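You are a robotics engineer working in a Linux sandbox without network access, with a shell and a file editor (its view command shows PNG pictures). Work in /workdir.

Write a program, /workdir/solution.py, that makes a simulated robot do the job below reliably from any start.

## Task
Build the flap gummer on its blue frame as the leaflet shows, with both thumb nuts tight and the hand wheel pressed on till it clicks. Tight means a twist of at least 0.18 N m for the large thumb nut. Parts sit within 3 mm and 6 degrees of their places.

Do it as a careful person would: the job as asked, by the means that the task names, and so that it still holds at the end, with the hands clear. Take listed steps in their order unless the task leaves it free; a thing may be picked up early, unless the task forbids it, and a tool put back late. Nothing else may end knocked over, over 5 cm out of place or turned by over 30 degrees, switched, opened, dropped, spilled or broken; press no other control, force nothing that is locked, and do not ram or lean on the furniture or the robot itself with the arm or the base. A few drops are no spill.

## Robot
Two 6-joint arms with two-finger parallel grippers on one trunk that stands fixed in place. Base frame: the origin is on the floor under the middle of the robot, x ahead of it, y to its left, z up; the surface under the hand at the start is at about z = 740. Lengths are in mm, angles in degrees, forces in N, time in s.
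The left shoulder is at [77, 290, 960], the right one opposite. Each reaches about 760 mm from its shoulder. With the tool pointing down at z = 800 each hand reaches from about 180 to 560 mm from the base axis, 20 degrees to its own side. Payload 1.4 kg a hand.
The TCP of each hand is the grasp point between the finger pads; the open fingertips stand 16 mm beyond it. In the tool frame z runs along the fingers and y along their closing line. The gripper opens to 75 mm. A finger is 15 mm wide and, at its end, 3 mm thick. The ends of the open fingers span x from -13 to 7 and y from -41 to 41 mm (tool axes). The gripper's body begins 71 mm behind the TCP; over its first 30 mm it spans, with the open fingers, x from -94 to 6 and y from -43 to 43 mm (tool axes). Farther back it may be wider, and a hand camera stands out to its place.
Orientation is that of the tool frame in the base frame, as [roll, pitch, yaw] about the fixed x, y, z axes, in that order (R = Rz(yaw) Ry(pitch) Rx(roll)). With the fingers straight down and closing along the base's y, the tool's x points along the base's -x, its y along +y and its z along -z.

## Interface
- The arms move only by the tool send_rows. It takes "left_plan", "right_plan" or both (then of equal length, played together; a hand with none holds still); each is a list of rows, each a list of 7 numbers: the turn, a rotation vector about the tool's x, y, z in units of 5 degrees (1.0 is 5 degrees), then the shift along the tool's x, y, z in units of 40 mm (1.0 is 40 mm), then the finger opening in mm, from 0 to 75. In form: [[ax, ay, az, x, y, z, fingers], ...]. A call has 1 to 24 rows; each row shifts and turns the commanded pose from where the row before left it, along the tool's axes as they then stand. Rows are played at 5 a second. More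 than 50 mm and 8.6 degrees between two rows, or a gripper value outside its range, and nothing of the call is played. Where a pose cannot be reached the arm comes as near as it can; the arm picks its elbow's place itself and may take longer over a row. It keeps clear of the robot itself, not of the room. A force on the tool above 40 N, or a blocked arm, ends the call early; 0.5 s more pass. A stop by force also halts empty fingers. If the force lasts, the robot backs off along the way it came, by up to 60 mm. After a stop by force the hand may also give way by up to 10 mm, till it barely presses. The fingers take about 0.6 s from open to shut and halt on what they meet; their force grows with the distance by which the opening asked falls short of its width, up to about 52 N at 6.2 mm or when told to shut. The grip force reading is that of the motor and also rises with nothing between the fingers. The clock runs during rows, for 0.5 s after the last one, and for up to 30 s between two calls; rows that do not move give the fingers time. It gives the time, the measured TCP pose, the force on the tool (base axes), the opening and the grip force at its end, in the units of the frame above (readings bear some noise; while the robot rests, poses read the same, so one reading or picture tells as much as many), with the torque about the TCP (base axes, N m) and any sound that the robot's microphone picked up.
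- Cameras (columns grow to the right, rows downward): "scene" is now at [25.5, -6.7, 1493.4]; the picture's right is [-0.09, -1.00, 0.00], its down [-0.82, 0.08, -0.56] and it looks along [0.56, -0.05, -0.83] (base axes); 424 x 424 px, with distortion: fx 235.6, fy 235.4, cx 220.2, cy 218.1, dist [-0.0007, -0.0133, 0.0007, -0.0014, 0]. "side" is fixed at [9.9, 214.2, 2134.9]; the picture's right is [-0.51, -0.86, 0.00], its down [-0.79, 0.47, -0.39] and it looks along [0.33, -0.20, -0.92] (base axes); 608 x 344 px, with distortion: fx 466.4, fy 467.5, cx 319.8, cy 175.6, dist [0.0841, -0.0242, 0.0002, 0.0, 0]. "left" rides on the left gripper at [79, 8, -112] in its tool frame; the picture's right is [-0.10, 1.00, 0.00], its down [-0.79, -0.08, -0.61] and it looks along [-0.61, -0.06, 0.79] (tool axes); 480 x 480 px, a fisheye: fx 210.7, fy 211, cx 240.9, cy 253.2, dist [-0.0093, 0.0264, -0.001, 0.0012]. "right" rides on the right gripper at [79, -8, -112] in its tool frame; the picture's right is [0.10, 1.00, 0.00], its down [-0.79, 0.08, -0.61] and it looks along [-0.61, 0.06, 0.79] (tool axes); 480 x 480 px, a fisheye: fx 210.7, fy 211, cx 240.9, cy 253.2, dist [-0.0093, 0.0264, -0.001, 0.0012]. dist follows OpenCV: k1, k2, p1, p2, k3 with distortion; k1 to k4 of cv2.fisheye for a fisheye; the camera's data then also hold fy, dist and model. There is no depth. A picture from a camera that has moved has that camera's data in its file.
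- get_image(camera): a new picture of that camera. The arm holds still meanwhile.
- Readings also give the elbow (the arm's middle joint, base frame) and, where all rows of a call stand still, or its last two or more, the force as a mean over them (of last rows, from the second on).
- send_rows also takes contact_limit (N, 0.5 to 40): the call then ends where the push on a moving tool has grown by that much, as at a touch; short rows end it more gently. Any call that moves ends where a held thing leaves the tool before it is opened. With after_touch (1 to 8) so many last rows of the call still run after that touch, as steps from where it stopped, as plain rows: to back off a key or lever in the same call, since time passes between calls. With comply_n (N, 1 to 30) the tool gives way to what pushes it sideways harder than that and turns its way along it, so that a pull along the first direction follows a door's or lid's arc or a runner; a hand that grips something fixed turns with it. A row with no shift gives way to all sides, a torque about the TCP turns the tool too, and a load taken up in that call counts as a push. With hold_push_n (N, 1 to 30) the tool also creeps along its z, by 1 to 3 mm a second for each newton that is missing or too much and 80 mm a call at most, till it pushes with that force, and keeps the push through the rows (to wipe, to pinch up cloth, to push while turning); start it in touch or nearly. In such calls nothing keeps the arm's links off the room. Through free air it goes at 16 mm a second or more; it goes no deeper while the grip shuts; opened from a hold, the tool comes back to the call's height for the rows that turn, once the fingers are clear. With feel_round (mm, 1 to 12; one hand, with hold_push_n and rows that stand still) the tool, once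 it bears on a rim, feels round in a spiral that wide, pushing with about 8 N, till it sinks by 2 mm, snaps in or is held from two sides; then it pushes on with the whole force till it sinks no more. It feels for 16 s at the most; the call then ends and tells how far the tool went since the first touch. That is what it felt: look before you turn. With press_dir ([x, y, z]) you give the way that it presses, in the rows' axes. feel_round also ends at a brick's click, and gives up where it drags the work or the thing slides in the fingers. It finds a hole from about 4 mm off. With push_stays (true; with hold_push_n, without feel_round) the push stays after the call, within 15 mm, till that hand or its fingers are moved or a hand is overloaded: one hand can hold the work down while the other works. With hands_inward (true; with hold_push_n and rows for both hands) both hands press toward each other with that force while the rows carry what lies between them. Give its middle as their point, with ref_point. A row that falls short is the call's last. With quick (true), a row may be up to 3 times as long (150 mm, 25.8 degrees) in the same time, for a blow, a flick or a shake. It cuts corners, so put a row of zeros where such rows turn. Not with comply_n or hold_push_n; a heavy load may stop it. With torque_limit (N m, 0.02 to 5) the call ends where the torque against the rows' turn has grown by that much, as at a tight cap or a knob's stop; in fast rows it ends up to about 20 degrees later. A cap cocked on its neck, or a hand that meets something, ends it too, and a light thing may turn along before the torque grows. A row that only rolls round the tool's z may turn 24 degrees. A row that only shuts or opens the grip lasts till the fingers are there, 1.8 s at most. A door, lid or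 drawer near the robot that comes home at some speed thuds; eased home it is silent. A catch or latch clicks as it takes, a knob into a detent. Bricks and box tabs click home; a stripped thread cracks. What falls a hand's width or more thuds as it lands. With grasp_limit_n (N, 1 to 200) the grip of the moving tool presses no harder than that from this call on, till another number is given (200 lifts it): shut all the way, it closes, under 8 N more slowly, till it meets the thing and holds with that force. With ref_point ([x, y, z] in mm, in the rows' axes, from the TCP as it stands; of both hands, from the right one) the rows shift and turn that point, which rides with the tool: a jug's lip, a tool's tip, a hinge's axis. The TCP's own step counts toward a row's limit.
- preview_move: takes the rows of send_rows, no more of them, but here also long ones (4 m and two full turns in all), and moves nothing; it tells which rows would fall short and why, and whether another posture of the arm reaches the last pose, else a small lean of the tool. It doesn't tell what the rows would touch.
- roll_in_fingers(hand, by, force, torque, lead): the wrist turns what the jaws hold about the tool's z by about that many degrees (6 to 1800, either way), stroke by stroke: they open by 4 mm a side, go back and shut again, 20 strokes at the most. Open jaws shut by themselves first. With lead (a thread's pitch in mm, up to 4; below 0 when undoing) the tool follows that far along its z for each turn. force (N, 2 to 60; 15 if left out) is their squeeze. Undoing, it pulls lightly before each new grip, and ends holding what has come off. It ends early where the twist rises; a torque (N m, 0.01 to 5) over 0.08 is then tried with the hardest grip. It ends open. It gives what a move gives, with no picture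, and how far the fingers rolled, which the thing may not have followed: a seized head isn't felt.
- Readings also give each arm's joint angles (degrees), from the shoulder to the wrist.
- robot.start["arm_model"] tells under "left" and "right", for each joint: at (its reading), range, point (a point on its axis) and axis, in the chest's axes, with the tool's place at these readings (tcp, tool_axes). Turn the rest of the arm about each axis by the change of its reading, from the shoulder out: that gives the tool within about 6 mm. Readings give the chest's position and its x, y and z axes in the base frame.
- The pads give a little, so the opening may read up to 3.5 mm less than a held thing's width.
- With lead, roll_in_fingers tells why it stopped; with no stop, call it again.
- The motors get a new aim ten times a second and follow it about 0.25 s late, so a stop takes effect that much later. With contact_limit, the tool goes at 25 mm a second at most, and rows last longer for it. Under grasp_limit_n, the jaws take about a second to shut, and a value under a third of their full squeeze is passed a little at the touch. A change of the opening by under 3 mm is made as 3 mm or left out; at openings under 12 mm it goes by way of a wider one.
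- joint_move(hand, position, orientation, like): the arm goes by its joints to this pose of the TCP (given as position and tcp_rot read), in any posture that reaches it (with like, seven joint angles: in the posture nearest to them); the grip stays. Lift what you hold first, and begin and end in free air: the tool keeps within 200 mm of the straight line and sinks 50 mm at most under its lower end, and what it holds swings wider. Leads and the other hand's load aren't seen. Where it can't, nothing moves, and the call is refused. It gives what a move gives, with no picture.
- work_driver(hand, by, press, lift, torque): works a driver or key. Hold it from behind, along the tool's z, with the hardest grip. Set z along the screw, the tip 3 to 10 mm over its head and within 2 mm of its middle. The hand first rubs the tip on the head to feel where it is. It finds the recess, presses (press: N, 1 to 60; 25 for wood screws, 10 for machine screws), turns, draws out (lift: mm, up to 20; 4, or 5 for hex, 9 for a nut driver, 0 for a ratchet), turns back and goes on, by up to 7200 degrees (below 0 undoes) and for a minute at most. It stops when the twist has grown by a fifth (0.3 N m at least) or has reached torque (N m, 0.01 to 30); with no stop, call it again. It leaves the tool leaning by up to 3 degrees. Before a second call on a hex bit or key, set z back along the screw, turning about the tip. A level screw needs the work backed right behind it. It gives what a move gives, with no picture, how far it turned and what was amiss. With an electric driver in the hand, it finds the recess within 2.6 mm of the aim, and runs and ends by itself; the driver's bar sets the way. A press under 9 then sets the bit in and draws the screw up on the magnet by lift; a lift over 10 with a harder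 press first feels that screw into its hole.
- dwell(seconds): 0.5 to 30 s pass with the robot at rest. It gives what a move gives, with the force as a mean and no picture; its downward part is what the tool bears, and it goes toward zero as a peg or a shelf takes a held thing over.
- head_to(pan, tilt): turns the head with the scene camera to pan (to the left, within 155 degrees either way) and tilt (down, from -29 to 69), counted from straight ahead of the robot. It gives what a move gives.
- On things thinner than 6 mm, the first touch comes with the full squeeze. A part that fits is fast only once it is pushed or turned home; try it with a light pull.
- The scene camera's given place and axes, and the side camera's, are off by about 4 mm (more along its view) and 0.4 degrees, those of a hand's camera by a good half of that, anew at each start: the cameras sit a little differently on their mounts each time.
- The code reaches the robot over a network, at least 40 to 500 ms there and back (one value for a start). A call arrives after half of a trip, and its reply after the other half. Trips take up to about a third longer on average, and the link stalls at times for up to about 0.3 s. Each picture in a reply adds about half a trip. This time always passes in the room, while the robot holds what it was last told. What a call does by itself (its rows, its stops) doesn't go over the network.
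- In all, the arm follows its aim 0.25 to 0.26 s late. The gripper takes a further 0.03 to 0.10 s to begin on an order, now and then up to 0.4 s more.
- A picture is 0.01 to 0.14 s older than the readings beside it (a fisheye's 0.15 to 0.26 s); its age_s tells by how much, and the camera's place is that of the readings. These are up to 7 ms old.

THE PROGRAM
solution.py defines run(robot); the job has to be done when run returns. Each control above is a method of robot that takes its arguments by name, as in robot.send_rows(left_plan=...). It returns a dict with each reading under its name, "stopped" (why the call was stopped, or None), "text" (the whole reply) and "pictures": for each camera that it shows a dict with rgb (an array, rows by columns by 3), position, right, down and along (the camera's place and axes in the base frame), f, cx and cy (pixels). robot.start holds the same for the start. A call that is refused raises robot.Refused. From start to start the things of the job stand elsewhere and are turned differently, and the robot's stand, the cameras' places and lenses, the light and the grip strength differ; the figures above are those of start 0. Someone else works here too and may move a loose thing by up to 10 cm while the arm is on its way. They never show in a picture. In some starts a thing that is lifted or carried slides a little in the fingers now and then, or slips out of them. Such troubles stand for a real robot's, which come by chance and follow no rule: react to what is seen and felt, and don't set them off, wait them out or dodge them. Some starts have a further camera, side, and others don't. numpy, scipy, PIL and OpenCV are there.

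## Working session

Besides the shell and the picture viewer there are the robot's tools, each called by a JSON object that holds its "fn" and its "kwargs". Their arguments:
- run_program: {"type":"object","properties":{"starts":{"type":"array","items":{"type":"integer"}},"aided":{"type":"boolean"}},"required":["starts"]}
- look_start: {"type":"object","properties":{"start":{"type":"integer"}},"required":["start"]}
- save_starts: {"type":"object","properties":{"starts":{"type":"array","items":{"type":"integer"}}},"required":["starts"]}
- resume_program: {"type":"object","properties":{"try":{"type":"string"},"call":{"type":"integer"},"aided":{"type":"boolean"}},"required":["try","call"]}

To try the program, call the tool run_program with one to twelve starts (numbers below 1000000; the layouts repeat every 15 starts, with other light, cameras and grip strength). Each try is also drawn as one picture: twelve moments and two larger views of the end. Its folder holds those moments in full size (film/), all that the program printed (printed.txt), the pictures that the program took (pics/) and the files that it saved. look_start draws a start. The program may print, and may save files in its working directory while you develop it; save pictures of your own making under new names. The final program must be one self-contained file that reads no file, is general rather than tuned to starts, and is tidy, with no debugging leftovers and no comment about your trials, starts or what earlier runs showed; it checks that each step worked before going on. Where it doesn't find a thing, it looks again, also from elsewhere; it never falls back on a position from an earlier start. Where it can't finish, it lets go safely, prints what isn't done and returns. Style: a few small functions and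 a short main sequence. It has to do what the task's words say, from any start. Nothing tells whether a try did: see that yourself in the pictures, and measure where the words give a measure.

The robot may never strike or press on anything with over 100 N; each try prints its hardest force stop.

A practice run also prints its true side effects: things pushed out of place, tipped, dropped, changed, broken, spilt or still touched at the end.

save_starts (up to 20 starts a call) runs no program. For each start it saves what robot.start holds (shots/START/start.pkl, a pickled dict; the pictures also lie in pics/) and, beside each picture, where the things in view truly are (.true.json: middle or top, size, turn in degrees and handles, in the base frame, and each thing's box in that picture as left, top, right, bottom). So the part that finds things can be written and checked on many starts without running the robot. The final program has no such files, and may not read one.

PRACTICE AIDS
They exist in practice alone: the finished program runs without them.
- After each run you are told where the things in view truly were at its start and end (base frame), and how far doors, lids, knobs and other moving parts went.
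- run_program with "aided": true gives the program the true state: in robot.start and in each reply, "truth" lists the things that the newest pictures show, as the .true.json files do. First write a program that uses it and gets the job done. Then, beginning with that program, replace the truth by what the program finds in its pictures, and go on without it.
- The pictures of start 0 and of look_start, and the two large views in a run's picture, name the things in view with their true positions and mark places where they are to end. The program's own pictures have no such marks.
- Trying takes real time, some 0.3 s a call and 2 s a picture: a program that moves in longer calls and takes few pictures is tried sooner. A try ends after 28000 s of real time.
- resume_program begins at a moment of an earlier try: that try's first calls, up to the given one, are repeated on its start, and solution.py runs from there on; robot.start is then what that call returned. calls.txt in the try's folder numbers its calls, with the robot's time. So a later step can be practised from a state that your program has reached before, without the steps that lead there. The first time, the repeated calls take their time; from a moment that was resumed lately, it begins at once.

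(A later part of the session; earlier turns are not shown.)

{"fn": "run_program", "kwargs": {"starts": [100,101,102,103,104,105,106,107,108,109]}}

```text
start 100: the program ran to its end; ended at 2989 s after 1535 calls; force stops 0; side effects: none; picture: runs/027_start100/film.png
truly, at the start (base frame, mm): gummer frame middle [553.0, 26.0, 809.0], turned 83.0 degrees; bearing block middle [425.0, 322.0, 756.0], turned -52.0 degrees; bearing block middle [482.0, -128.0, 756.0], turned -116.0 degrees; bearing block middle [418.0, -64.0, 756.0], turned -37.0 degrees; bearing block middle [548.0, 181.0, 756.0], turned -109.0 degrees; brass gumming roller middle [546.0, 326.0, 766.0], turned 177.0 degrees; red pressure roller middle [626.0, 330.0, 766.0], turned 177.0 degrees; paste trough middle [375.0, 120.0, 751.0], turned -120.0 degrees; wiper bar middle [287.0, 128.0, 751.0], turned -90.0 degrees; feed table middle [528.0, -298.0, 757.0], turned -95.0 degrees; guide fence middle [529.0, -468.0, 748.0], turned 55.0 degrees; cap plate middle [660.0, -302.0, 744.0], turned 72.0 degrees; rubber buffer middle [465.0, -173.0, 745.0], turned -94.0 degrees; guide fence middle [642.0, -212.0, 748.0], turned 145.0 degrees; cap plate middle [292.0, -313.0, 744.0], turned -161.0 degrees; rubber buffer middle [343.0, -20.0, 745.0], turned -10.0 degrees
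truly, at the end (base frame, mm): gummer frame middle [422.0, 35.0, 809.0], turned 88.0 degrees; bearing block middle [411.0, 126.0, 833.0], turned -92.0 degrees; bearing block middle [405.0, -55.0, 802.0], turned -92.0 degrees; bearing block middle [411.0, 125.0, 802.0], turned 88.0 degrees; bearing block middle [404.0, -55.0, 833.0], turned -92.0 degrees; brass gumming roller middle [408.0, 42.0, 796.0], turned -2.0 degrees; red pressure roller middle [407.0, 35.0, 827.0], turned -2.0 degrees; paste trough middle [408.0, 36.0, 775.0], turned -92.0 degrees; wiper bar middle [378.0, 39.0, 801.0], turned 88.0 degrees; feed table middle [460.0, 33.0, 809.0], turned -92.0 degrees; guide fence middle [458.0, -32.0, 820.0], turned 88.0 degrees; cap plate middle [411.0, 125.0, 854.0], turned 88.0 degrees; rubber buffer middle [390.0, 127.0, 864.0], turned -45.0 degrees; guide fence middle [463.0, 100.0, 820.0], turned 87.0 degrees; cap plate middle [405.0, -55.0, 854.0], turned -92.0 degrees; rubber buffer middle [385.0, -54.0, 864.0], turned 125.0 degrees

start 101: the program ran to its end; ended at 2616 s after 1208 calls; force stops 1, the hardest at 40 N; side effects: none; picture: runs/027_start101/film.png
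truly, at the start (base frame, mm): gummer frame middle [544.0, -111.0, 809.0], turned 2.0 degrees; bearing block middle [344.0, 16.0, 756.0], turned 55.0 degrees; bearing block middle [627.0, 42.0, 756.0], turned -122.0 degrees; bearing block middle [701.0, -197.0, 756.0], turned -164.0 degrees; bearing block middle [618.0, -272.0, 756.0], turned -80.0 degrees; brass gumming roller middle [532.0, 206.0, 766.0], turned 178.0 degrees; red pressure roller middle [612.0, 212.0, 766.0], turned 178.0 degrees; paste trough middle [441.0, 118.0, 751.0], turned -80.0 degrees; wiper bar middle [359.0, 187.0, 751.0], turned -90.0 degrees; feed table middle [585.0, -464.0, 757.0], turned -102.0 degrees; guide fence middle [379.0, -267.0, 748.0], turned 73.0 degrees; cap plate middle [696.0, -532.0, 744.0], turned 145.0 degrees; rubber buffer middle [385.0, -79.0, 745.0], turned -56.0 degrees; guide fence middle [492.0, -441.0, 748.0], turned -7.0 degrees; cap plate middle [424.0, -464.0, 744.0], turned 34.0 degrees; rubber buffer middle [500.0, -280.0, 745.0], turned 135.0 degrees
truly, at the end (base frame, mm): gummer frame middle [439.0, -27.0, 809.0], turned -77.0 degrees; bearing block middle [432.0, 64.0, 833.0], turned -77.0 degrees; bearing block middle [474.0, -112.0, 833.0], turned -77.0 degrees; bearing block middle [473.0, -111.0, 802.0], turned -77.0 degrees; brass gumming roller middle [454.0, -30.0, 796.0], turned -167.0 degrees; red pressure roller middle [452.0, -23.0, 827.0], turned 13.0 degrees; paste trough middle [452.0, -24.0, 775.0], turned -77.0 degrees; wiper bar middle [482.0, -18.0, 801.0], turned -77.0 degrees; feed table middle [402.0, -36.0, 809.0], turned -77.0 degrees; guide fence middle [387.0, 28.0, 820.0], turned 103.0 degrees; cap plate middle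 [473.0, -112.0, 854.0], turned 103.0 degrees; rubber buffer middle [493.0, -107.0, 864.0], turned 20.0 degrees; guide fence middle [417.0, -100.0, 820.0], turned 103.0 degrees; cap plate middle [431.0, 64.0, 854.0], turned -77.0 degrees; rubber buffer middle [451.0, 69.0, 864.0], turned 29.0 degrees; large thumb nut middle [493.0, -107.0, 875.0], turned -116.0 degrees

start 102: the program ran to its end; ended at 2357 s after 1142 calls; force stops 0; side effects: none; picture: runs/027_start102/film.png
truly, at the start (base frame, mm): gummer frame middle [592.0, -6.0, 809.0], turned 109.0 degrees; bearing block middle [382.0, 181.0, 756.0], turned -80.0 degrees; bearing block middle [492.0, 153.0, 756.0], turned 55.0 degrees; bearing block middle [421.0, 138.0, 756.0], turned -178.0 degrees; bearing block middle [434.0, -51.0, 756.0], turned 92.0 degrees; brass gumming roller middle [564.0, 305.0, 766.0], turned 172.0 degrees; red pressure roller middle [644.0, 301.0, 766.0], turned 172.0 degrees; paste trough middle [459.0, 335.0, 751.0], turned -90.0 degrees; wiper bar middle [381.0, 364.0, 751.0], turned -95.0 degrees; feed table middle [601.0, -289.0, 757.0], turned -82.0 degrees; guide fence middle [520.0, -195.0, 748.0], turned -166.0 degrees; cap plate middle [423.0, -316.0, 744.0], turned -22.0 degrees; rubber buffer middle [355.0, -79.0, 745.0], turned -163.0 degrees; guide fence middle [791.0, -199.0, 748.0], turned -110.0 degrees; cap plate middle [452.0, -418.0, 744.0], turned -137.0 degrees; rubber buffer middle [469.0, -165.0, 745.0], turned -105.0 degrees
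truly, at the end (base frame, mm): gummer frame middle [437.0, -7.0, 809.0], turned 105.0 degrees; bearing block middle [445.0, -98.0, 833.0], turned -76.0 degrees; bearing block middle [400.0, 76.0, 833.0], turned 104.0 degrees; bearing block middle [446.0, -98.0, 802.0], turned 105.0 degrees; bearing block middle [401.0, 76.0, 802.0], turned 104.0 degrees; brass gumming roller middle [422.0, -4.0, 796.0], turned 15.0 degrees; red pressure roller middle [423.0, -12.0, 827.0], turned 14.0 degrees; paste trough middle [422.0, -10.0, 775.0], turned 105.0 degrees; wiper bar middle [394.0, -18.0, 801.0], turned 105.0 degrees; feed table middle [474.0, 2.0, 809.0], turned -75.0 degrees; guide fence middle [490.0, -61.0, 820.0], turned -75.0 degrees; cap plate middle [401.0, 77.0, 854.0], turned -76.0 degrees; rubber buffer middle [381.0, 72.0, 864.0], turned -174.0 degrees; guide fence middle [457.0, 66.0, 820.0], turned -75.0 degrees; cap plate middle [446.0, -97.0, 854.0], turned 104.0 degrees; rubber buffer middle [427.0, -102.0, 864.0], turned -23.0 degrees

start 103: the program ran to its end; ended at 2113 s after 1086 calls; force stops 0; side effects: none; picture: runs/027_start103/film.png
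truly, at the start (base frame, mm): gummer frame middle [547.0, -8.0, 809.0], turned 31.0 degrees; bearing block middle [343.0, -163.0, 756.0], turned 35.0 degrees; bearing block middle [386.0, 178.0, 756.0], turned -172.0 degrees; bearing block middle [384.0, -290.0, 756.0], turned -107.0 degrees; bearing block middle [359.0, 72.0, 756.0], turned -154.0 degrees; brass gumming roller middle [515.0, 295.0, 766.0], turned -171.0 degrees; red pressure roller middle [593.0, 316.0, 766.0], turned -171.0 degrees; paste trough middle [408.0, 287.0, 751.0], turned -98.0 degrees; wiper bar middle [322.0, 348.0, 751.0], turned 89.0 degrees; feed table middle [560.0, -403.0, 757.0], turned -67.0 degrees; guide fence middle [634.0, -255.0, 748.0], turned -138.0 degrees; cap plate middle [530.0, -261.0, 744.0], turned -172.0 degrees; rubber buffer middle [360.0, -91.0, 745.0], turned -113.0 degrees; guide fence middle [549.0, -185.0, 748.0], turned 76.0 degrees; cap plate middle [437.0, -440.0, 744.0], turned -4.0 degrees; rubber buffer middle [357.0, -434.0, 745.0], turned -88.0 degrees
truly, at the end (base frame, mm): gummer frame middle [433.0, -16.0, 809.0], turned 103.0 degrees; bearing block middle [440.0, -107.0, 802.0], turned 103.0 degrees; bearing block middle [398.0, 69.0, 833.0], turned -77.0 degrees; bearing block middle [440.0, -106.0, 833.0], turned -77.0 degrees; bearing block middle [398.0, 68.0, 802.0], turned -76.0 degrees; brass gumming roller middle [418.0, -12.0, 796.0], turned 14.0 degrees; red pressure roller middle [418.0, -19.0, 827.0], turned -167.0 degrees; paste trough middle [419.0, -20.0, 775.0], turned 103.0 degrees; wiper bar middle [390.0, -25.0, 801.0], turned 103.0 degrees; feed table middle [471.0, -8.0, 809.0], turned 103.0 degrees; guide fence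 middle [455.0, 57.0, 820.0], turned -77.0 degrees; cap plate middle [398.0, 69.0, 854.0], turned 102.0 degrees; rubber buffer middle [379.0, 65.0, 864.0], turned -148.0 degrees; guide fence middle [485.0, -71.0, 820.0], turned 103.0 degrees; cap plate middle [441.0, -107.0, 854.0], turned -78.0 degrees; rubber buffer middle [421.0, -112.0, 864.0], turned 110.0 degrees

start 104: the program ran to its end; ended at 2522 s after 1165 calls; force stops 1, the hardest at 40 N; side effects: none; picture: runs/027_start104/film.png
truly, at the start (base frame, mm): gummer frame middle [494.0, -136.0, 809.0], turned -82.0 degrees; bearing block middle [633.0, -40.0, 756.0], turned 70.0 degrees; bearing block middle [296.0, -274.0, 756.0], turned 29.0 degrees; bearing block middle [664.0, -247.0, 756.0], turned -98.0 degrees; bearing block middle [345.0, -196.0, 756.0], turned 25.0 degrees; brass gumming roller middle [499.0, 188.0, 766.0], turned 172.0 degrees; red pressure roller middle [579.0, 184.0, 766.0], turned 172.0 degrees; paste trough middle [402.0, 72.0, 751.0], turned -87.0 degrees; wiper bar middle [305.0, 149.0, 751.0], turned -97.0 degrees; feed table middle [514.0, -362.0, 757.0], turned -86.0 degrees; guide fence middle [304.0, -99.0, 748.0], turned 9.0 degrees; cap plate middle [412.0, -320.0, 744.0], turned -5.0 degrees; rubber buffer middle [512.0, -608.0, 745.0], turned -94.0 degrees; guide fence middle [537.0, -486.0, 748.0], turned 99.0 degrees; cap plate middle [624.0, -383.0, 744.0], turned -159.0 degrees; rubber buffer middle [640.0, -540.0, 745.0], turned -45.0 degrees
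truly, at the end (base frame, mm): gummer frame middle [409.0, -99.0, 809.0], turned -86.0 degrees; bearing block middle [430.0, -188.0, 833.0], turned 94.0 degrees; bearing block middle [430.0, -187.0, 802.0], turned 94.0 degrees; bearing block middle [418.0, -7.0, 833.0], turned -86.0 degrees; bearing block middle [418.0, -7.0, 802.0], turned 94.0 degrees; brass gumming roller middle [424.0, -104.0, 796.0], turned -176.0 degrees; red pressure roller middle [424.0, -97.0, 827.0], turned -176.0 degrees; paste trough middle [423.0, -98.0, 775.0], turned -86.0 degrees; wiper bar middle [453.0, -96.0, 801.0], turned -86.0 degrees; feed table middle [371.0, -101.0, 809.0], turned 94.0 degrees; guide fence middle [367.0, -35.0, 820.0], turned 93.0 degrees; cap plate middle [418.0, -8.0, 854.0], turned 92.0 degrees; rubber buffer middle [438.0, -7.0, 864.0], turned 128.0 degrees; guide fence middle [375.0, -167.0, 820.0], turned -86.0 degrees; cap plate middle [430.0, -187.0, 854.0], turned -86.0 degrees; rubber buffer middle [450.0, -186.0, 864.0], turned 71.0 degrees

start 105: the program ran to its end; ended at 3501 s after 1790 calls; force stops 0; side effects: none; picture: runs/027_start105/film.png
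truly, at the start (base frame, mm): gummer frame middle [578.0, 39.0, 809.0], turned -84.0 degrees; bearing block middle [441.0, 4.0, 756.0], turned 10.0 degrees; bearing block middle [706.0, -4.0, 756.0], turned -88.0 degrees; bearing block middle [544.0, -161.0, 756.0], turned 144.0 degrees; bearing block middle [482.0, -116.0, 756.0], turned -122.0 degrees; brass gumming roller middle [628.0, 358.0, 766.0], turned 152.0 degrees; red pressure roller middle [702.0, 327.0, 766.0], turned 152.0 degrees; paste trough middle [490.0, 264.0, 751.0], turned 107.0 degrees; wiper bar middle [389.0, 338.0, 751.0], turned -96.0 degrees; feed table middle [669.0, -313.0, 757.0], turned -58.0 degrees; guide fence middle [400.0, -94.0, 748.0], turned 135.0 degrees; cap plate middle [661.0, -180.0, 744.0], turned 72.0 degrees; rubber buffer middle [468.0, -199.0, 745.0], turned -131.0 degrees; guide fence middle [565.0, -443.0, 748.0], turned -89.0 degrees; cap plate middle [517.0, -348.0, 744.0], turned -21.0 degrees; rubber buffer middle [697.0, -424.0, 745.0], turned 19.0 degrees
truly, at the end (base frame, mm): gummer frame middle [457.0, 148.0, 809.0], turned -113.0 degrees; bearing block middle [505.0, 225.0, 802.0], turned 67.0 degrees; bearing block middle [94.0, -960.0, 753.0], turned 54.0 degrees; bearing block middle [435.0, 59.0, 802.0], turned 67.0 degrees; bearing block middle [506.0, 225.0, 833.0], turned -113.0 degrees; brass gumming roller middle [467.0, 136.0, 796.0], turned 157.0 degrees; red pressure roller middle [473.0, 142.0, 827.0], turned -21.0 degrees; paste trough middle [471.0, 142.0, 775.0], turned -113.0 degrees; wiper bar middle [498.0, 130.0, 801.0], turned -113.0 degrees; feed table middle [423.0, 162.0, 809.0], turned -113.0 degrees; guide fence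 middle [449.0, 223.0, 820.0], turned -113.0 degrees; cap plate middle [435.0, 60.0, 854.0], turned 67.0 degrees; rubber buffer middle [523.0, 217.0, 864.0], turned 29.0 degrees; guide fence middle [396.0, 102.0, 820.0], turned -114.0 degrees; cap plate middle [506.0, 225.0, 854.0], turned -113.0 degrees; rubber buffer middle [453.0, 52.0, 864.0], turned -9.0 degrees
GAVE UP 6 the block is not to be found

start 106: the program ran to its end; ended at 3042 s after 1492 calls; force stops 1, the hardest at 40 N; side effects: none; picture: runs/027_start106/film.png
truly, at the start (base frame, mm): gummer frame middle [585.0, -46.0, 809.0], turned 86.0 degrees; bearing block middle [456.0, -95.0, 756.0], turned -155.0 degrees; bearing block middle [607.0, -198.0, 756.0], turned 172.0 degrees; bearing block middle [512.0, -218.0, 756.0], turned 75.0 degrees; bearing block middle [502.0, -399.0, 756.0], turned 99.0 degrees; brass gumming roller middle [555.0, 269.0, 766.0], turned -178.0 degrees; red pressure roller middle [634.0, 280.0, 766.0], turned -178.0 degrees; paste trough middle [412.0, 175.0, 751.0], turned -90.0 degrees; wiper bar middle [348.0, 170.0, 751.0], turned -88.0 degrees; feed table middle [578.0, -327.0, 757.0], turned -88.0 degrees; guide fence middle [353.0, -47.0, 748.0], turned 137.0 degrees; cap plate middle [314.0, -234.0, 744.0], turned -2.0 degrees; rubber buffer middle [334.0, -333.0, 745.0], turned 148.0 degrees; guide fence middle [377.0, -492.0, 748.0], turned -130.0 degrees; cap plate middle [445.0, -268.0, 744.0], turned -58.0 degrees; rubber buffer middle [470.0, 59.0, 745.0], turned 125.0 degrees
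truly, at the end (base frame, mm): gummer frame middle [430.0, 30.0, 809.0], turned 90.0 degrees; bearing block middle [415.0, 120.0, 802.0], turned -90.0 degrees; bearing block middle [415.0, 120.0, 833.0], turned 90.0 degrees; bearing block middle [415.0, -61.0, 833.0], turned 90.0 degrees; bearing block middle [416.0, -61.0, 802.0], turned 90.0 degrees; brass gumming roller middle [415.0, 36.0, 796.0], turned 0.0 degrees; red pressure roller middle [414.0, 30.0, 827.0], turned -180.0 degrees; paste trough middle [415.0, 30.0, 775.0], turned -90.0 degrees; wiper bar middle [386.0, 29.0, 801.0], turned 90.0 degrees; feed table middle [468.0, 30.0, 809.0], turned 90.0 degrees; guide fence middle [467.0, 96.0, 820.0], turned 91.0 degrees; cap plate middle [415.0, 120.0, 854.0], turned 90.0 degrees; rubber buffer middle [395.0, -59.0, 864.0], turned -70.0 degrees; guide fence middle [467.0, -36.0, 820.0], turned -90.0 degrees; cap plate middle [416.0, -59.0, 854.0], turned 90.0 degrees; rubber buffer middle [394.0, 119.0, 864.0], turned -158.0 degrees

start 107: the program ran to its end; ended at 3367 s after 1464 calls; force stops 0; side effects: none; picture: runs/027_start107/film.png
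truly, at the start (base frame, mm): gummer frame middle [538.0, -224.0, 809.0], turned 160.0 degrees; bearing block middle [376.0, -70.0, 756.0], turned -61.0 degrees; bearing block middle [326.0, -319.0, 756.0], turned 99.0 degrees; bearing block middle [318.0, -433.0, 756.0], turned 26.0 degrees; bearing block middle [467.0, -463.0, 756.0], turned 25.0 degrees; brass gumming roller middle [506.0, 45.0, 766.0], turned -178.0 degrees; red pressure roller middle [586.0, 55.0, 766.0], turned -178.0 degrees; paste trough middle [389.0, 50.0, 751.0], turned 89.0 degrees; wiper bar middle [310.0, 136.0, 751.0], turned 75.0 degrees; feed table middle [562.0, -493.0, 757.0], turned -92.0 degrees; guide fence middle [585.0, -361.0, 748.0], turned -102.0 degrees; cap plate middle [372.0, -560.0, 744.0], turned 108.0 degrees; rubber buffer middle [435.0, -80.0, 745.0], turned -126.0 degrees; guide fence middle [469.0, -532.0, 748.0], turned -115.0 degrees; cap plate middle [732.0, -533.0, 744.0], turned 85.0 degrees; rubber buffer middle [273.0, -28.0, 745.0], turned 28.0 degrees
truly, at the end (base frame, mm): gummer frame middle [389.0, -160.0, 809.0], turned 96.0 degrees; bearing block middle [364.0, -72.0, 833.0], turned -84.0 degrees; bearing block middle [384.0, -252.0, 833.0], turned 96.0 degrees; bearing block middle [364.0, -73.0, 802.0], turned 96.0 degrees; bearing block middle [384.0, -252.0, 802.0], turned 96.0 degrees; brass gumming roller middle [373.0, -156.0, 796.0], turned 6.0 degrees; red pressure roller middle [374.0, -164.0, 827.0], turned -174.0 degrees; paste trough middle [375.0, -162.0, 775.0], turned 96.0 degrees; wiper bar middle [345.0, -166.0, 801.0], turned 96.0 degrees; feed table middle [426.0, -156.0, 809.0], turned -83.0 degrees; guide fence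 middle [419.0, -90.0, 820.0], turned -83.0 degrees; cap plate middle [385.0, -251.0, 854.0], turned -84.0 degrees; rubber buffer middle [365.0, -253.0, 864.0], turned 104.0 degrees; guide fence middle [434.0, -222.0, 820.0], turned 96.0 degrees; cap plate middle [455.0, -190.0, 817.0], turned 56.0 degrees; rubber buffer middle [345.0, -75.0, 855.0], turned 74.0 degrees
GAVE UP 9 the cap is not to be found

start 108: the program ran to its end; ended at 2433 s after 1196 calls; force stops 0; side effects: none; picture: runs/027_start108/film.png
truly, at the start (base frame, mm): gummer frame middle [546.0, -4.0, 809.0], turned 13.0 degrees; bearing block middle [349.0, 77.0, 756.0], turned 25.0 degrees; bearing block middle [267.0, 110.0, 756.0], turned -62.0 degrees; bearing block middle [475.0, 140.0, 756.0], turned -151.0 degrees; bearing block middle [326.0, -356.0, 756.0], turned -77.0 degrees; brass gumming roller middle [521.0, 294.0, 766.0], turned -179.0 degrees; red pressure roller middle [601.0, 304.0, 766.0], turned -179.0 degrees; paste trough middle [405.0, 297.0, 751.0], turned -88.0 degrees; wiper bar middle [316.0, 328.0, 751.0], turned -76.0 degrees; feed table middle [595.0, -345.0, 757.0], turned -97.0 degrees; guide fence middle [532.0, -463.0, 748.0], turned -6.0 degrees; cap plate middle [297.0, -7.0, 744.0], turned 32.0 degrees; rubber buffer middle [546.0, -215.0, 745.0], turned 132.0 degrees; guide fence middle [388.0, -497.0, 748.0], turned -162.0 degrees; cap plate middle [471.0, -255.0, 744.0], turned -160.0 degrees; rubber buffer middle [468.0, -366.0, 745.0], turned 134.0 degrees
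truly, at the end (base frame, mm): gummer frame middle [435.0, 18.0, 809.0], turned 76.0 degrees; bearing block middle [443.0, 108.0, 802.0], turned 76.0 degrees; bearing block middle [443.0, 109.0, 833.0], turned 76.0 degrees; bearing block middle [400.0, -66.0, 833.0], turned -104.0 degrees; bearing block middle [400.0, -67.0, 802.0], turned -104.0 degrees; brass gumming roller middle [423.0, 27.0, 796.0], turned -14.0 degrees; red pressure roller middle [420.0, 20.0, 827.0], turned -14.0 degrees; paste trough middle [420.0, 21.0, 775.0], turned -104.0 degrees; wiper bar middle [393.0, 29.0, 801.0], turned 76.0 degrees; feed table middle [472.0, 8.0, 809.0], turned -103.0 degrees; guide fence middle [487.0, 74.0, 820.0], turned -104.0 degrees; cap plate middle [443.0, 108.0, 854.0], turned 76.0 degrees; rubber buffer middle [424.0, 114.0, 864.0], turned -173.0 degrees; guide fence middle [457.0, -55.0, 820.0], turned -105.0 degrees; cap plate middle [400.0, -66.0, 854.0], turned -103.0 degrees; rubber buffer middle [380.0, -62.0, 864.0], turned 52.0 degrees

start 109: the program ran to its end; ended at 2326 s after 1185 calls; force stops 0; side effects: none; picture: runs/027_start109/film.png
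truly, at the start (base frame, mm): gummer frame middle [538.0, -131.0, 809.0], turned -70.0 degrees; bearing block middle [357.0, -68.0, 756.0], turned -26.0 degrees; bearing block middle [320.0, -253.0, 756.0], turned 88.0 degrees; bearing block middle [371.0, -236.0, 756.0], turned -145.0 degrees; bearing block middle [377.0, -129.0, 756.0], turned 140.0 degrees; brass gumming roller middle [481.0, 129.0, 766.0], turned 170.0 degrees; red pressure roller middle [561.0, 123.0, 766.0], turned 170.0 degrees; paste trough middle [758.0, 140.0, 751.0], turned 56.0 degrees; wiper bar middle [364.0, 232.0, 751.0], turned 101.0 degrees; feed table middle [567.0, -422.0, 757.0], turned -117.0 degrees; guide fence middle [561.0, -302.0, 748.0], turned -119.0 degrees; cap plate middle [528.0, -579.0, 744.0], turned 1.0 degrees; rubber buffer middle [356.0, 44.0, 745.0], turned 12.0 degrees; guide fence middle [361.0, -584.0, 748.0], turned -176.0 degrees; cap plate middle [292.0, -524.0, 744.0], turned 149.0 degrees; rubber buffer middle [629.0, -282.0, 745.0], turned 18.0 degrees
truly, at the end (base frame, mm): gummer frame middle [407.0, -122.0, 809.0], turned -85.0 degrees; bearing block middle [429.0, -210.0, 802.0], turned -86.0 degrees; bearing block middle [415.0, -31.0, 833.0], turned 94.0 degrees; bearing block middle [429.0, -211.0, 833.0], turned -86.0 degrees; bearing block middle [415.0, -31.0, 802.0], turned -85.0 degrees; brass gumming roller middle [422.0, -127.0, 796.0], turned -176.0 degrees; red pressure roller middle [422.0, -120.0, 827.0], turned -176.0 degrees; paste trough middle [421.0, -120.0, 775.0], turned 95.0 degrees; wiper bar middle [452.0, -119.0, 801.0], turned -85.0 degrees; feed table middle [369.0, -126.0, 809.0], turned 94.0 degrees; guide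 fence middle [376.0, -191.0, 820.0], turned -85.0 degrees; cap plate middle [429.0, -210.0, 854.0], turned 94.0 degrees; rubber buffer middle [435.0, -30.0, 864.0], turned 176.0 degrees; guide fence middle [365.0, -59.0, 820.0], turned 94.0 degrees; cap plate middle [415.0, -32.0, 854.0], turned 94.0 degrees; rubber buffer middle [449.0, -208.0, 864.0], turned 161.0 degrees
```

```bash
cd /workdir; for s in 100 101 102 103 104 105 106 107 108 109; do f=runs/027_start$s/log.txt; echo "== $s tighten $(grep -c 'tighten True' $f) push $(grep -c 'push_home True' $f) done $(grep -c 'ALL DONE' $f)"; grep -E 'PRINT|GAVE' $f | cut -c1-130; done
```

```text
== 100 tighten 2 push 1 done 1
[1215 2448.0] PRINT Trying again, since the fence does not go in.
[1335 2636.9] PRINT Trying again, since the fence does not go in.
[1445 2811.0] PRINT Trying again, since the fence does not go in.
== 101 tighten 2 push 1 done 1
[ 703 1465.6] PRINT Trying again, since the right arm was stopped: stopped in row 4 (right hand): the force on the tool passed its
== 102 tighten 2 push 1 done 1
== 103 tighten 2 push 1 done 1
[ 141  270.7] PRINT Trying again, since the left arm was stopped: stopped in row 6 (left hand): the held thing left the tool; the 
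[ 567 1036.9] PRINT Trying again, since the cap is not where it was.
== 104 tighten 2 push 1 done 1
[ 716 1458.6] PRINT Trying again, since the buffer does not go in.
== 105 tighten 2 push 1 done 1
[ 153  322.1] PRINT Trying again, since the trough is not where it was.
[ 535 1020.3] PRINT Trying again, since something is in the way of the block.
[ 576 1107.9] PRINT Trying again, since the block is not where it was.
[ 916 1765.9] GAVE UP 6 the block is not to be found
== 106 tighten 2 push 1 done 1
[ 546 1135.1] PRINT Trying again, since the right arm was stopped: stopped in row 7 (right hand): the force on the tool passed its
[1324 2749.2] PRINT Trying again, since the fence does not go in.
== 107 tighten 2 push 1 done 1
[ 357  826.7] PRINT Trying again, since the right arm was stopped: stopped in row 7 (right hand): the held thing left the tool; th
[ 664 1486.2] PRINT Trying again, since the right arm was stopped: stopped in row 14 (right hand): the held thing left the tool; t
[1045 2322.8] GAVE UP 9 the cap is not to be found
== 108 tighten 2 push 1 done 1
[1136 2301.0] PRINT Trying again, since the fence is not in the fingers as it was.
== 109 tighten 2 push 1 done 1
```

```bash
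cd /workdir; cat dev/ov.sh dev/lg.sh dev/cl.sh dev/nl.sh; N=60 W=200 dev/lg.sh 027_start105 500 620 | cut -c1-220 | head -90
```

```text
#!/bin/bash
# overview of a run's log: ov.sh run [pattern]
N=9999 W=${W:-150} dev/lg.sh $1 | grep -E "${2:-CHECK|PRINT|GAVE|END|PULLED|choose_tow|survey|search|REFUSED|heard|seated False|DONE}" | head -${N:-60}
#!/bin/bash
# compact log view: lg.sh run from to
awk -v a=${2:-0} -v b=${3:-99999} '{n=substr($0,2,4)+0} n>=a&&n<=b' /workdir/runs/$1/log.txt | grep -v -E "identify|! [a-z_]+ stops so far: [^|]*$" | sed -E "s/\('in frame', array\(/@/; s/\)\)//; s/, +/ /g; s/ +/ /g; s/\[ /[/g; s/ \]/]/g; s/-0\. /0 /g; s/\. / /g; s/\.\]/]/g; s/^\[([0-9]+) [0-9.]+\]/\1/" | cut -c1-${W:-170} | head -${N:-70}
#!/bin/bash
# compact log without routine frame fits: cl.sh run from to
N=9999 W=${W:-140} dev/lg.sh $1 $2 $3 | grep -v -E "fit frame 0.[4-9]|lower off|settle|recover|push lead" | awk '{k=$1" "$2" "$3; if(k==p && $2=="fit"){if($4>b){b=$4;l=$0};next}; if(l)print l; l="";p=k; if($2=="fit"){b=$4;l=$0}else print}END{if(l)print l}' | sed -E 's/the commanded pose is.*//; s/\(the readings are.*//; s/ \(?(right|left) hand\)?//' | grep -v -E "^[0-9]+ [a-z_]+ TROUBLE" | head -${N:-100}
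#!/bin/bash
# nut log: nl.sh run from to
N=9999 W=${W:-130} dev/lg.sh $1 $2 $3 | grep -E "plan|PRINT|twist|see_mounted|dip |enter|tighten|TROUBLE|GAVE|along|CHECK" | sed -E 's/twist ([-0-9.]+) arc ([0-9]+) short.*/T\1\/\2/; s/see_mounted \[[^ ]+ [^ ]+ [^ ]+ [^ ]+ [^ ]+ ([^ ]+)\]/h\1/; s/dip ([-0-9.]+) went ([-0-9.]+).*/d\1>\2/; s/along sight /as/; s/^[0-9]+ (T[-0-9]|h[-0-9]|as|tighten)/\1/; s/tighten False/F/; s/tighten True/TIGHT/' | awk '/plan|PRINT|CHECK|GAVE/{printf "\n%s\n",$0;next}{printf "%s ",$0}' | grep -v "^$" | sed -E 's/ +/ /g'
500 settle 2 calls left [0.2 -0.4 0.3 0.9 -1.1 -0.5]
501 grip 0/200 -> 20.4 52.5 z 37.3 F [-1.4 1.9 -0.1]
502 pick True 
505 fit block 0.70 moved [0.3 -0.3 0.1 0.2 -0.3 0.1] @[-0.6 -0.8 0.3 -89.1 14 132.2] 
505 fit frame 0.54 moved [0.7 -0.1 0.4 0.1 1.9 -5.3] z 2.3 
506 lower off [0.2 0 0 -0.2 0 1] 
507 fit block 0.69 moved [-0.3 -0.1 0.1 0 0 -0.1] @[-0.3 -0.3 0.1 -89.9 16.1 113.1] 
507 fit frame 0.51 moved [0 0 0 0.1 -0.5 -0.4] z 1.9 
508 settle 1 calls left [-0.2 -1.4 0.1 0.6 -0.4 0]
509 dip 20.8 went 18.2 F [1.5 0.0 -0.9]
509 enter 
511 lower off [0 -0.2 -0.1 -2.7 0 -3.4] 
511 sink True 
512 grip 0/200 -> 20.4 52.2 z 109.3 F [1.3 -0.5 3.2]
513 grip 42/200 -> 42.2 0.0 z 109.4 F [2.1 -0.6 -0.8]
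515 fit frame 0.53 moved [0 0.1 0.1 -1.2 0.1 0.1] z 2.0 
515 fit block 0.65 moved [-0.7 -0.1 -0.4 -0.2 0.3 -0.7] @[-0.7 -0.1 -0.4 -90.2 15.7 75.8] 
515 fit block 0.46 moved [-0.9 0.2 0.5 -0.4 0.4 -3.9] @[-0.9 0.2 0.5 -90.4 15.8 78.6] 
515 fit block 0.49 moved [0.7 1.5 0.2 -0.6 0.5 -1.9] @[0.7 1.5 0.2 -90.6 15.9 86.6] 
515 fit block 0.23 moved [0.5 1.7 -0.6 -0.3 -0.3 -2.3] @[0.5 1.7 -0.6 -90.3 15.1 94.2] 
515 fit block 0.26 moved [0.2 1.4 0 0 0.4 0.2] @[0.2 1.4 0 -90 15.8 106.7] 
515 see_mounted [-0.7 -0.1 -0.4 0.4 0 -0.7] 
515 mount 
515 CHECKPOINT 6
515 plan block 46.5 l w20.6 t56 c0 [709 2]>[520 396] q[23 41 28 -111 -42 -35] || l w20.6 t10 c0 [520 396]>[435 66] q[-33 41 -13 -40 2 12] 
518 fit block 0.64 moved [-0.4 -0.7 -1.2 -0.3 6.5 7.7] z 7.7 
518 pick False 
518 plan block 53.0 l w20.6 t56 c12 [716 2]>[532 448] q[4 44 22 -106 43 42] || l w20.6 t20 c0 [532 448]>[435 66] q[-33 32 3 -57 4 12] 
521 fit block 0.65 moved [-0.2 0.1 2.2 -1.2 -4 5.4] z 5.4 
523 fit block 0.70 moved [0.8 -0.3 -0.2 2 -2.1 0.7] z 6.1 
525 settle 1 calls left [0.4 0.1 0.3 -1 -0.2 0.3]
526 grip 0/200 -> 21.1 52.3 z 32.9 F [-4.2 1.6 0.0]
527 pick True 
531 fit block 0.45 moved [-0.3 0.1 -0.2 -0.3 -4.2 -0.2] @[-1.3 0.3 83.1 -297.6 -46.2 26] 
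531 fit block 0.43 moved [-0.2 0.1 -0.1 -0.2 -8.4 -0.2] @[-1.2 0.4 83.1 -298.4 -46.1 26] 
531 fit block 0.44 moved [-0.4 0 -0.2 -0.3 0.2 -0.2] @[-1.3 0.2 83 -297.1 -46.4 26] 
531 fit block 0.42 moved [-0.9 0.5 0.4 0.7 4.9 3.1] @[-2.1 0.3 83.7 -306.5 -44.2 24.2] 
531 fit block 0.43 moved [-2.2 0.6 -0.2 -0.3 -6.3 0] @[1.7 3.7 83 -297.9 -46.2 26.7] 
531 fit block 0.48 moved [0.4 0.1 -0.2 -0.4 -3.4 -0.4] @[-5.6 -3.5 82.9 -295.9 -46.6 25.3] 
531 fit block 0.44 moved [-7.2 0.4 0 -0.3 -7.6 -0.4] @[2.6 4.3 83.2 -299.2 -46 26.7] 
531 fit block 0.68 moved [2.3 1.1 -0.4 -0.2 -0.3 -0.3] @[-9.7 -5.8 82.6 -296.3 -46.3 24.6] 
531 fit block 0.34 moved [-3.3 0.1 0.5 0.8 0.5 -4.8] @[11.9 11.9 83.1 -310.8 -43.5 26.1] 
531 fit block 0.65 moved [8.5 0.8 -0.4 0.2 3.2 1.1] @[-10.1 -6.5 82.5 -296.9 -45.8 24.4] 
534 lower off [1.4 -0.3 0.7 -11.7 -6.6 -2.3] 
535 set_down TROUBLE something is in the way of the block
535 PRINT Trying again since something is in the way of the block.
540 fit block 0.54 moved [0 -0.3 0 0 0.8 0.8] @[0.3 -1 6.9 45.8 296.9 29] 
540 fit block 0.55 moved [0.4 -0.3 0.1 0.1 -3.6 0.9] @[0.8 -1 7 45.8 297.5 29.1] 
540 fit block 0.56 moved [-0.1 -0.6 0 0 5.5 0.8] @[0.3 -1.3 6.9 45.8 296.6 29] 
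540 fit block 0.55 moved [-0.2 -0.6 0 0 0.6 5.8] @[0.1 -1.3 6.9 45.8 296.7 29] 
540 fit block 0.56 moved [0.3 -0.6 0.2 0.3 1.3 0.8] @[6.7 -0.9 7.3 45.7 299.8 30.1] 
540 fit block 0.58 moved [5.5 -1.3 0 0 2.9 1.8] @[0 -2.1 6.9 45.8 296.5 29] 
540 fit block 0.62 moved [-0.1 -0.4 0.8 1.1 0 0.8] @[12.3 -0.4 7.9 46.3 300.9 31.2] 
540 fit block 0.44 moved [6.5 0.3 0.5 1.1 6.8 3.7] @[-5.2 -0.8 7.1 46.8 298.4 29.3] 
540 fit block 0.71 moved [-5.4 0 0.6 1.1 -2.2 0.1] @[13.9 0.2 8 46.2 301.6 31.5] 
540 fit block 0.35 moved [-1 -0.2 -0.2 1.1 7.5 5.8] @[-19.6 -2.3 6.3 46.9 296.8 30] 
544 lower off [0.2 -1.9 -0.2 -13.1 -0.9 -2.5] 
546 grip 0/200 -> 20.7 51.9 z 45.4 F [-3.3 1.4 1.7]
547 grip 42/200 -> 41.8 0.1 z 51.3 F [-1.6 -0.2 0.6]
548 set_down 
```

View /workdir/runs/027_start105/film.png

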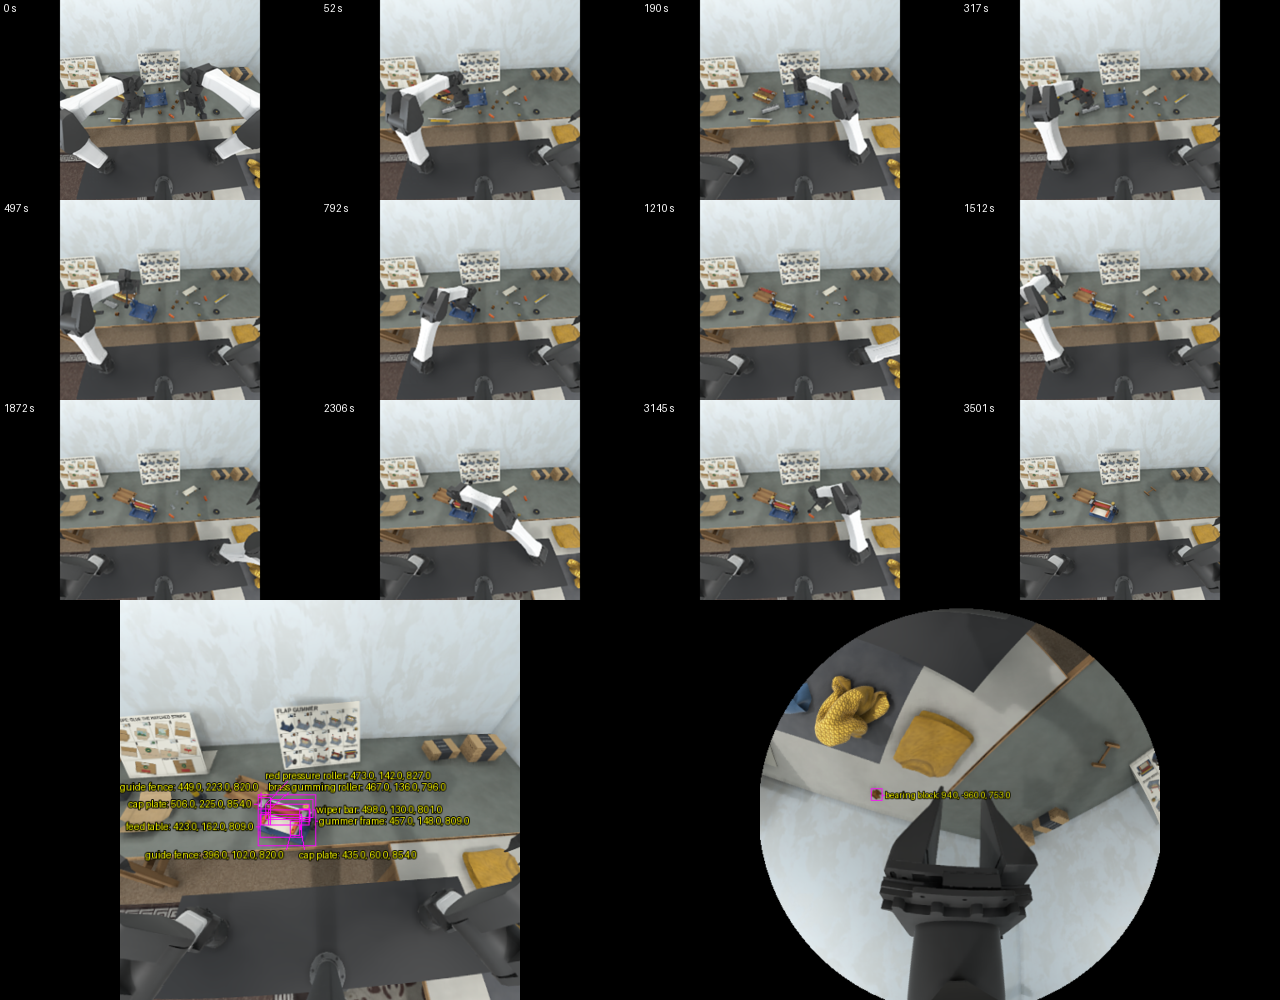

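```bash
cd /workdir; N=70 W=200 dev/cl.sh 027_start105 548 700
```

```text
548 set_down 
548 plan block 61.3 l w20.6 t56 c12 [722 -1]>[480 356] q[25 45 14 -66 -55 -80] || l w20.6 t20 c0 [480 356]>[435 66] q[-33 32 3 -57 4 12] 
555 fit block 0.69 moved [-0.2 -0.4 8.3 -5.5 -0.2 3.6] z 3.6 
556 grip 0/200 -> 0.0 38.1 z 121.7 F [-5.3 -0.9 -0.1]
560 dip 14.0 went 4.2 F [3.3 1.3 0.5]
564 grip 0/200 -> 0.0 37.7 z 28.3 F [-0.7 -0.5 1.9]
565 grip 20/200 -> 0.0 0.1 z 28.5 F [-1.4 -0.4 -0.8]
569 grip 0/200 -> 0.0 0.1 z 28.9 F [-0.8 -0.6 0.1]
571 grip 75/200 -> 0.0 0.1 z 67.1 F [-0.6 -0.4 -0.6]
572 fit block 0.51 moved [0 -1.6 -1.1 -3.1 49.3 -0.4] z -0.4 
572 draw_nearer 
572 plan block 49.1 r w20.6 t56 c0 [718 -21]>[436 -396] q[4 45 15 -53 -57 -95] || r w20.6 t20 c0 [436 -396]>[435 66] q[55 56 -32 -29 -22 105] 
576 fit block 0.13 moved [0.4 0.4 -1.7 -37.6 95.2 5.9] z 4.5 
576 PRINT Trying again since the block is not where it was.
577 grip 75/200 -> 0.0 0.0 z 90.6 F [-2.4 -0.6 0.1]
578 grip 20/200 -> 0.0 0.1 z 98.5 F [3.1 1.2 0.5]
582 grip 0/200 -> 0.0 0.0 z 113.3 F [-6.5 -2.6 0.3]
589 search 20 missing ['block'] offsets [0.8 -0.2 -0.1 1 -0.3 -2.9] [-0.3 0 -0.6 0.7 1.7 -2.2] 
626 ! send_rows heard: thud
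```

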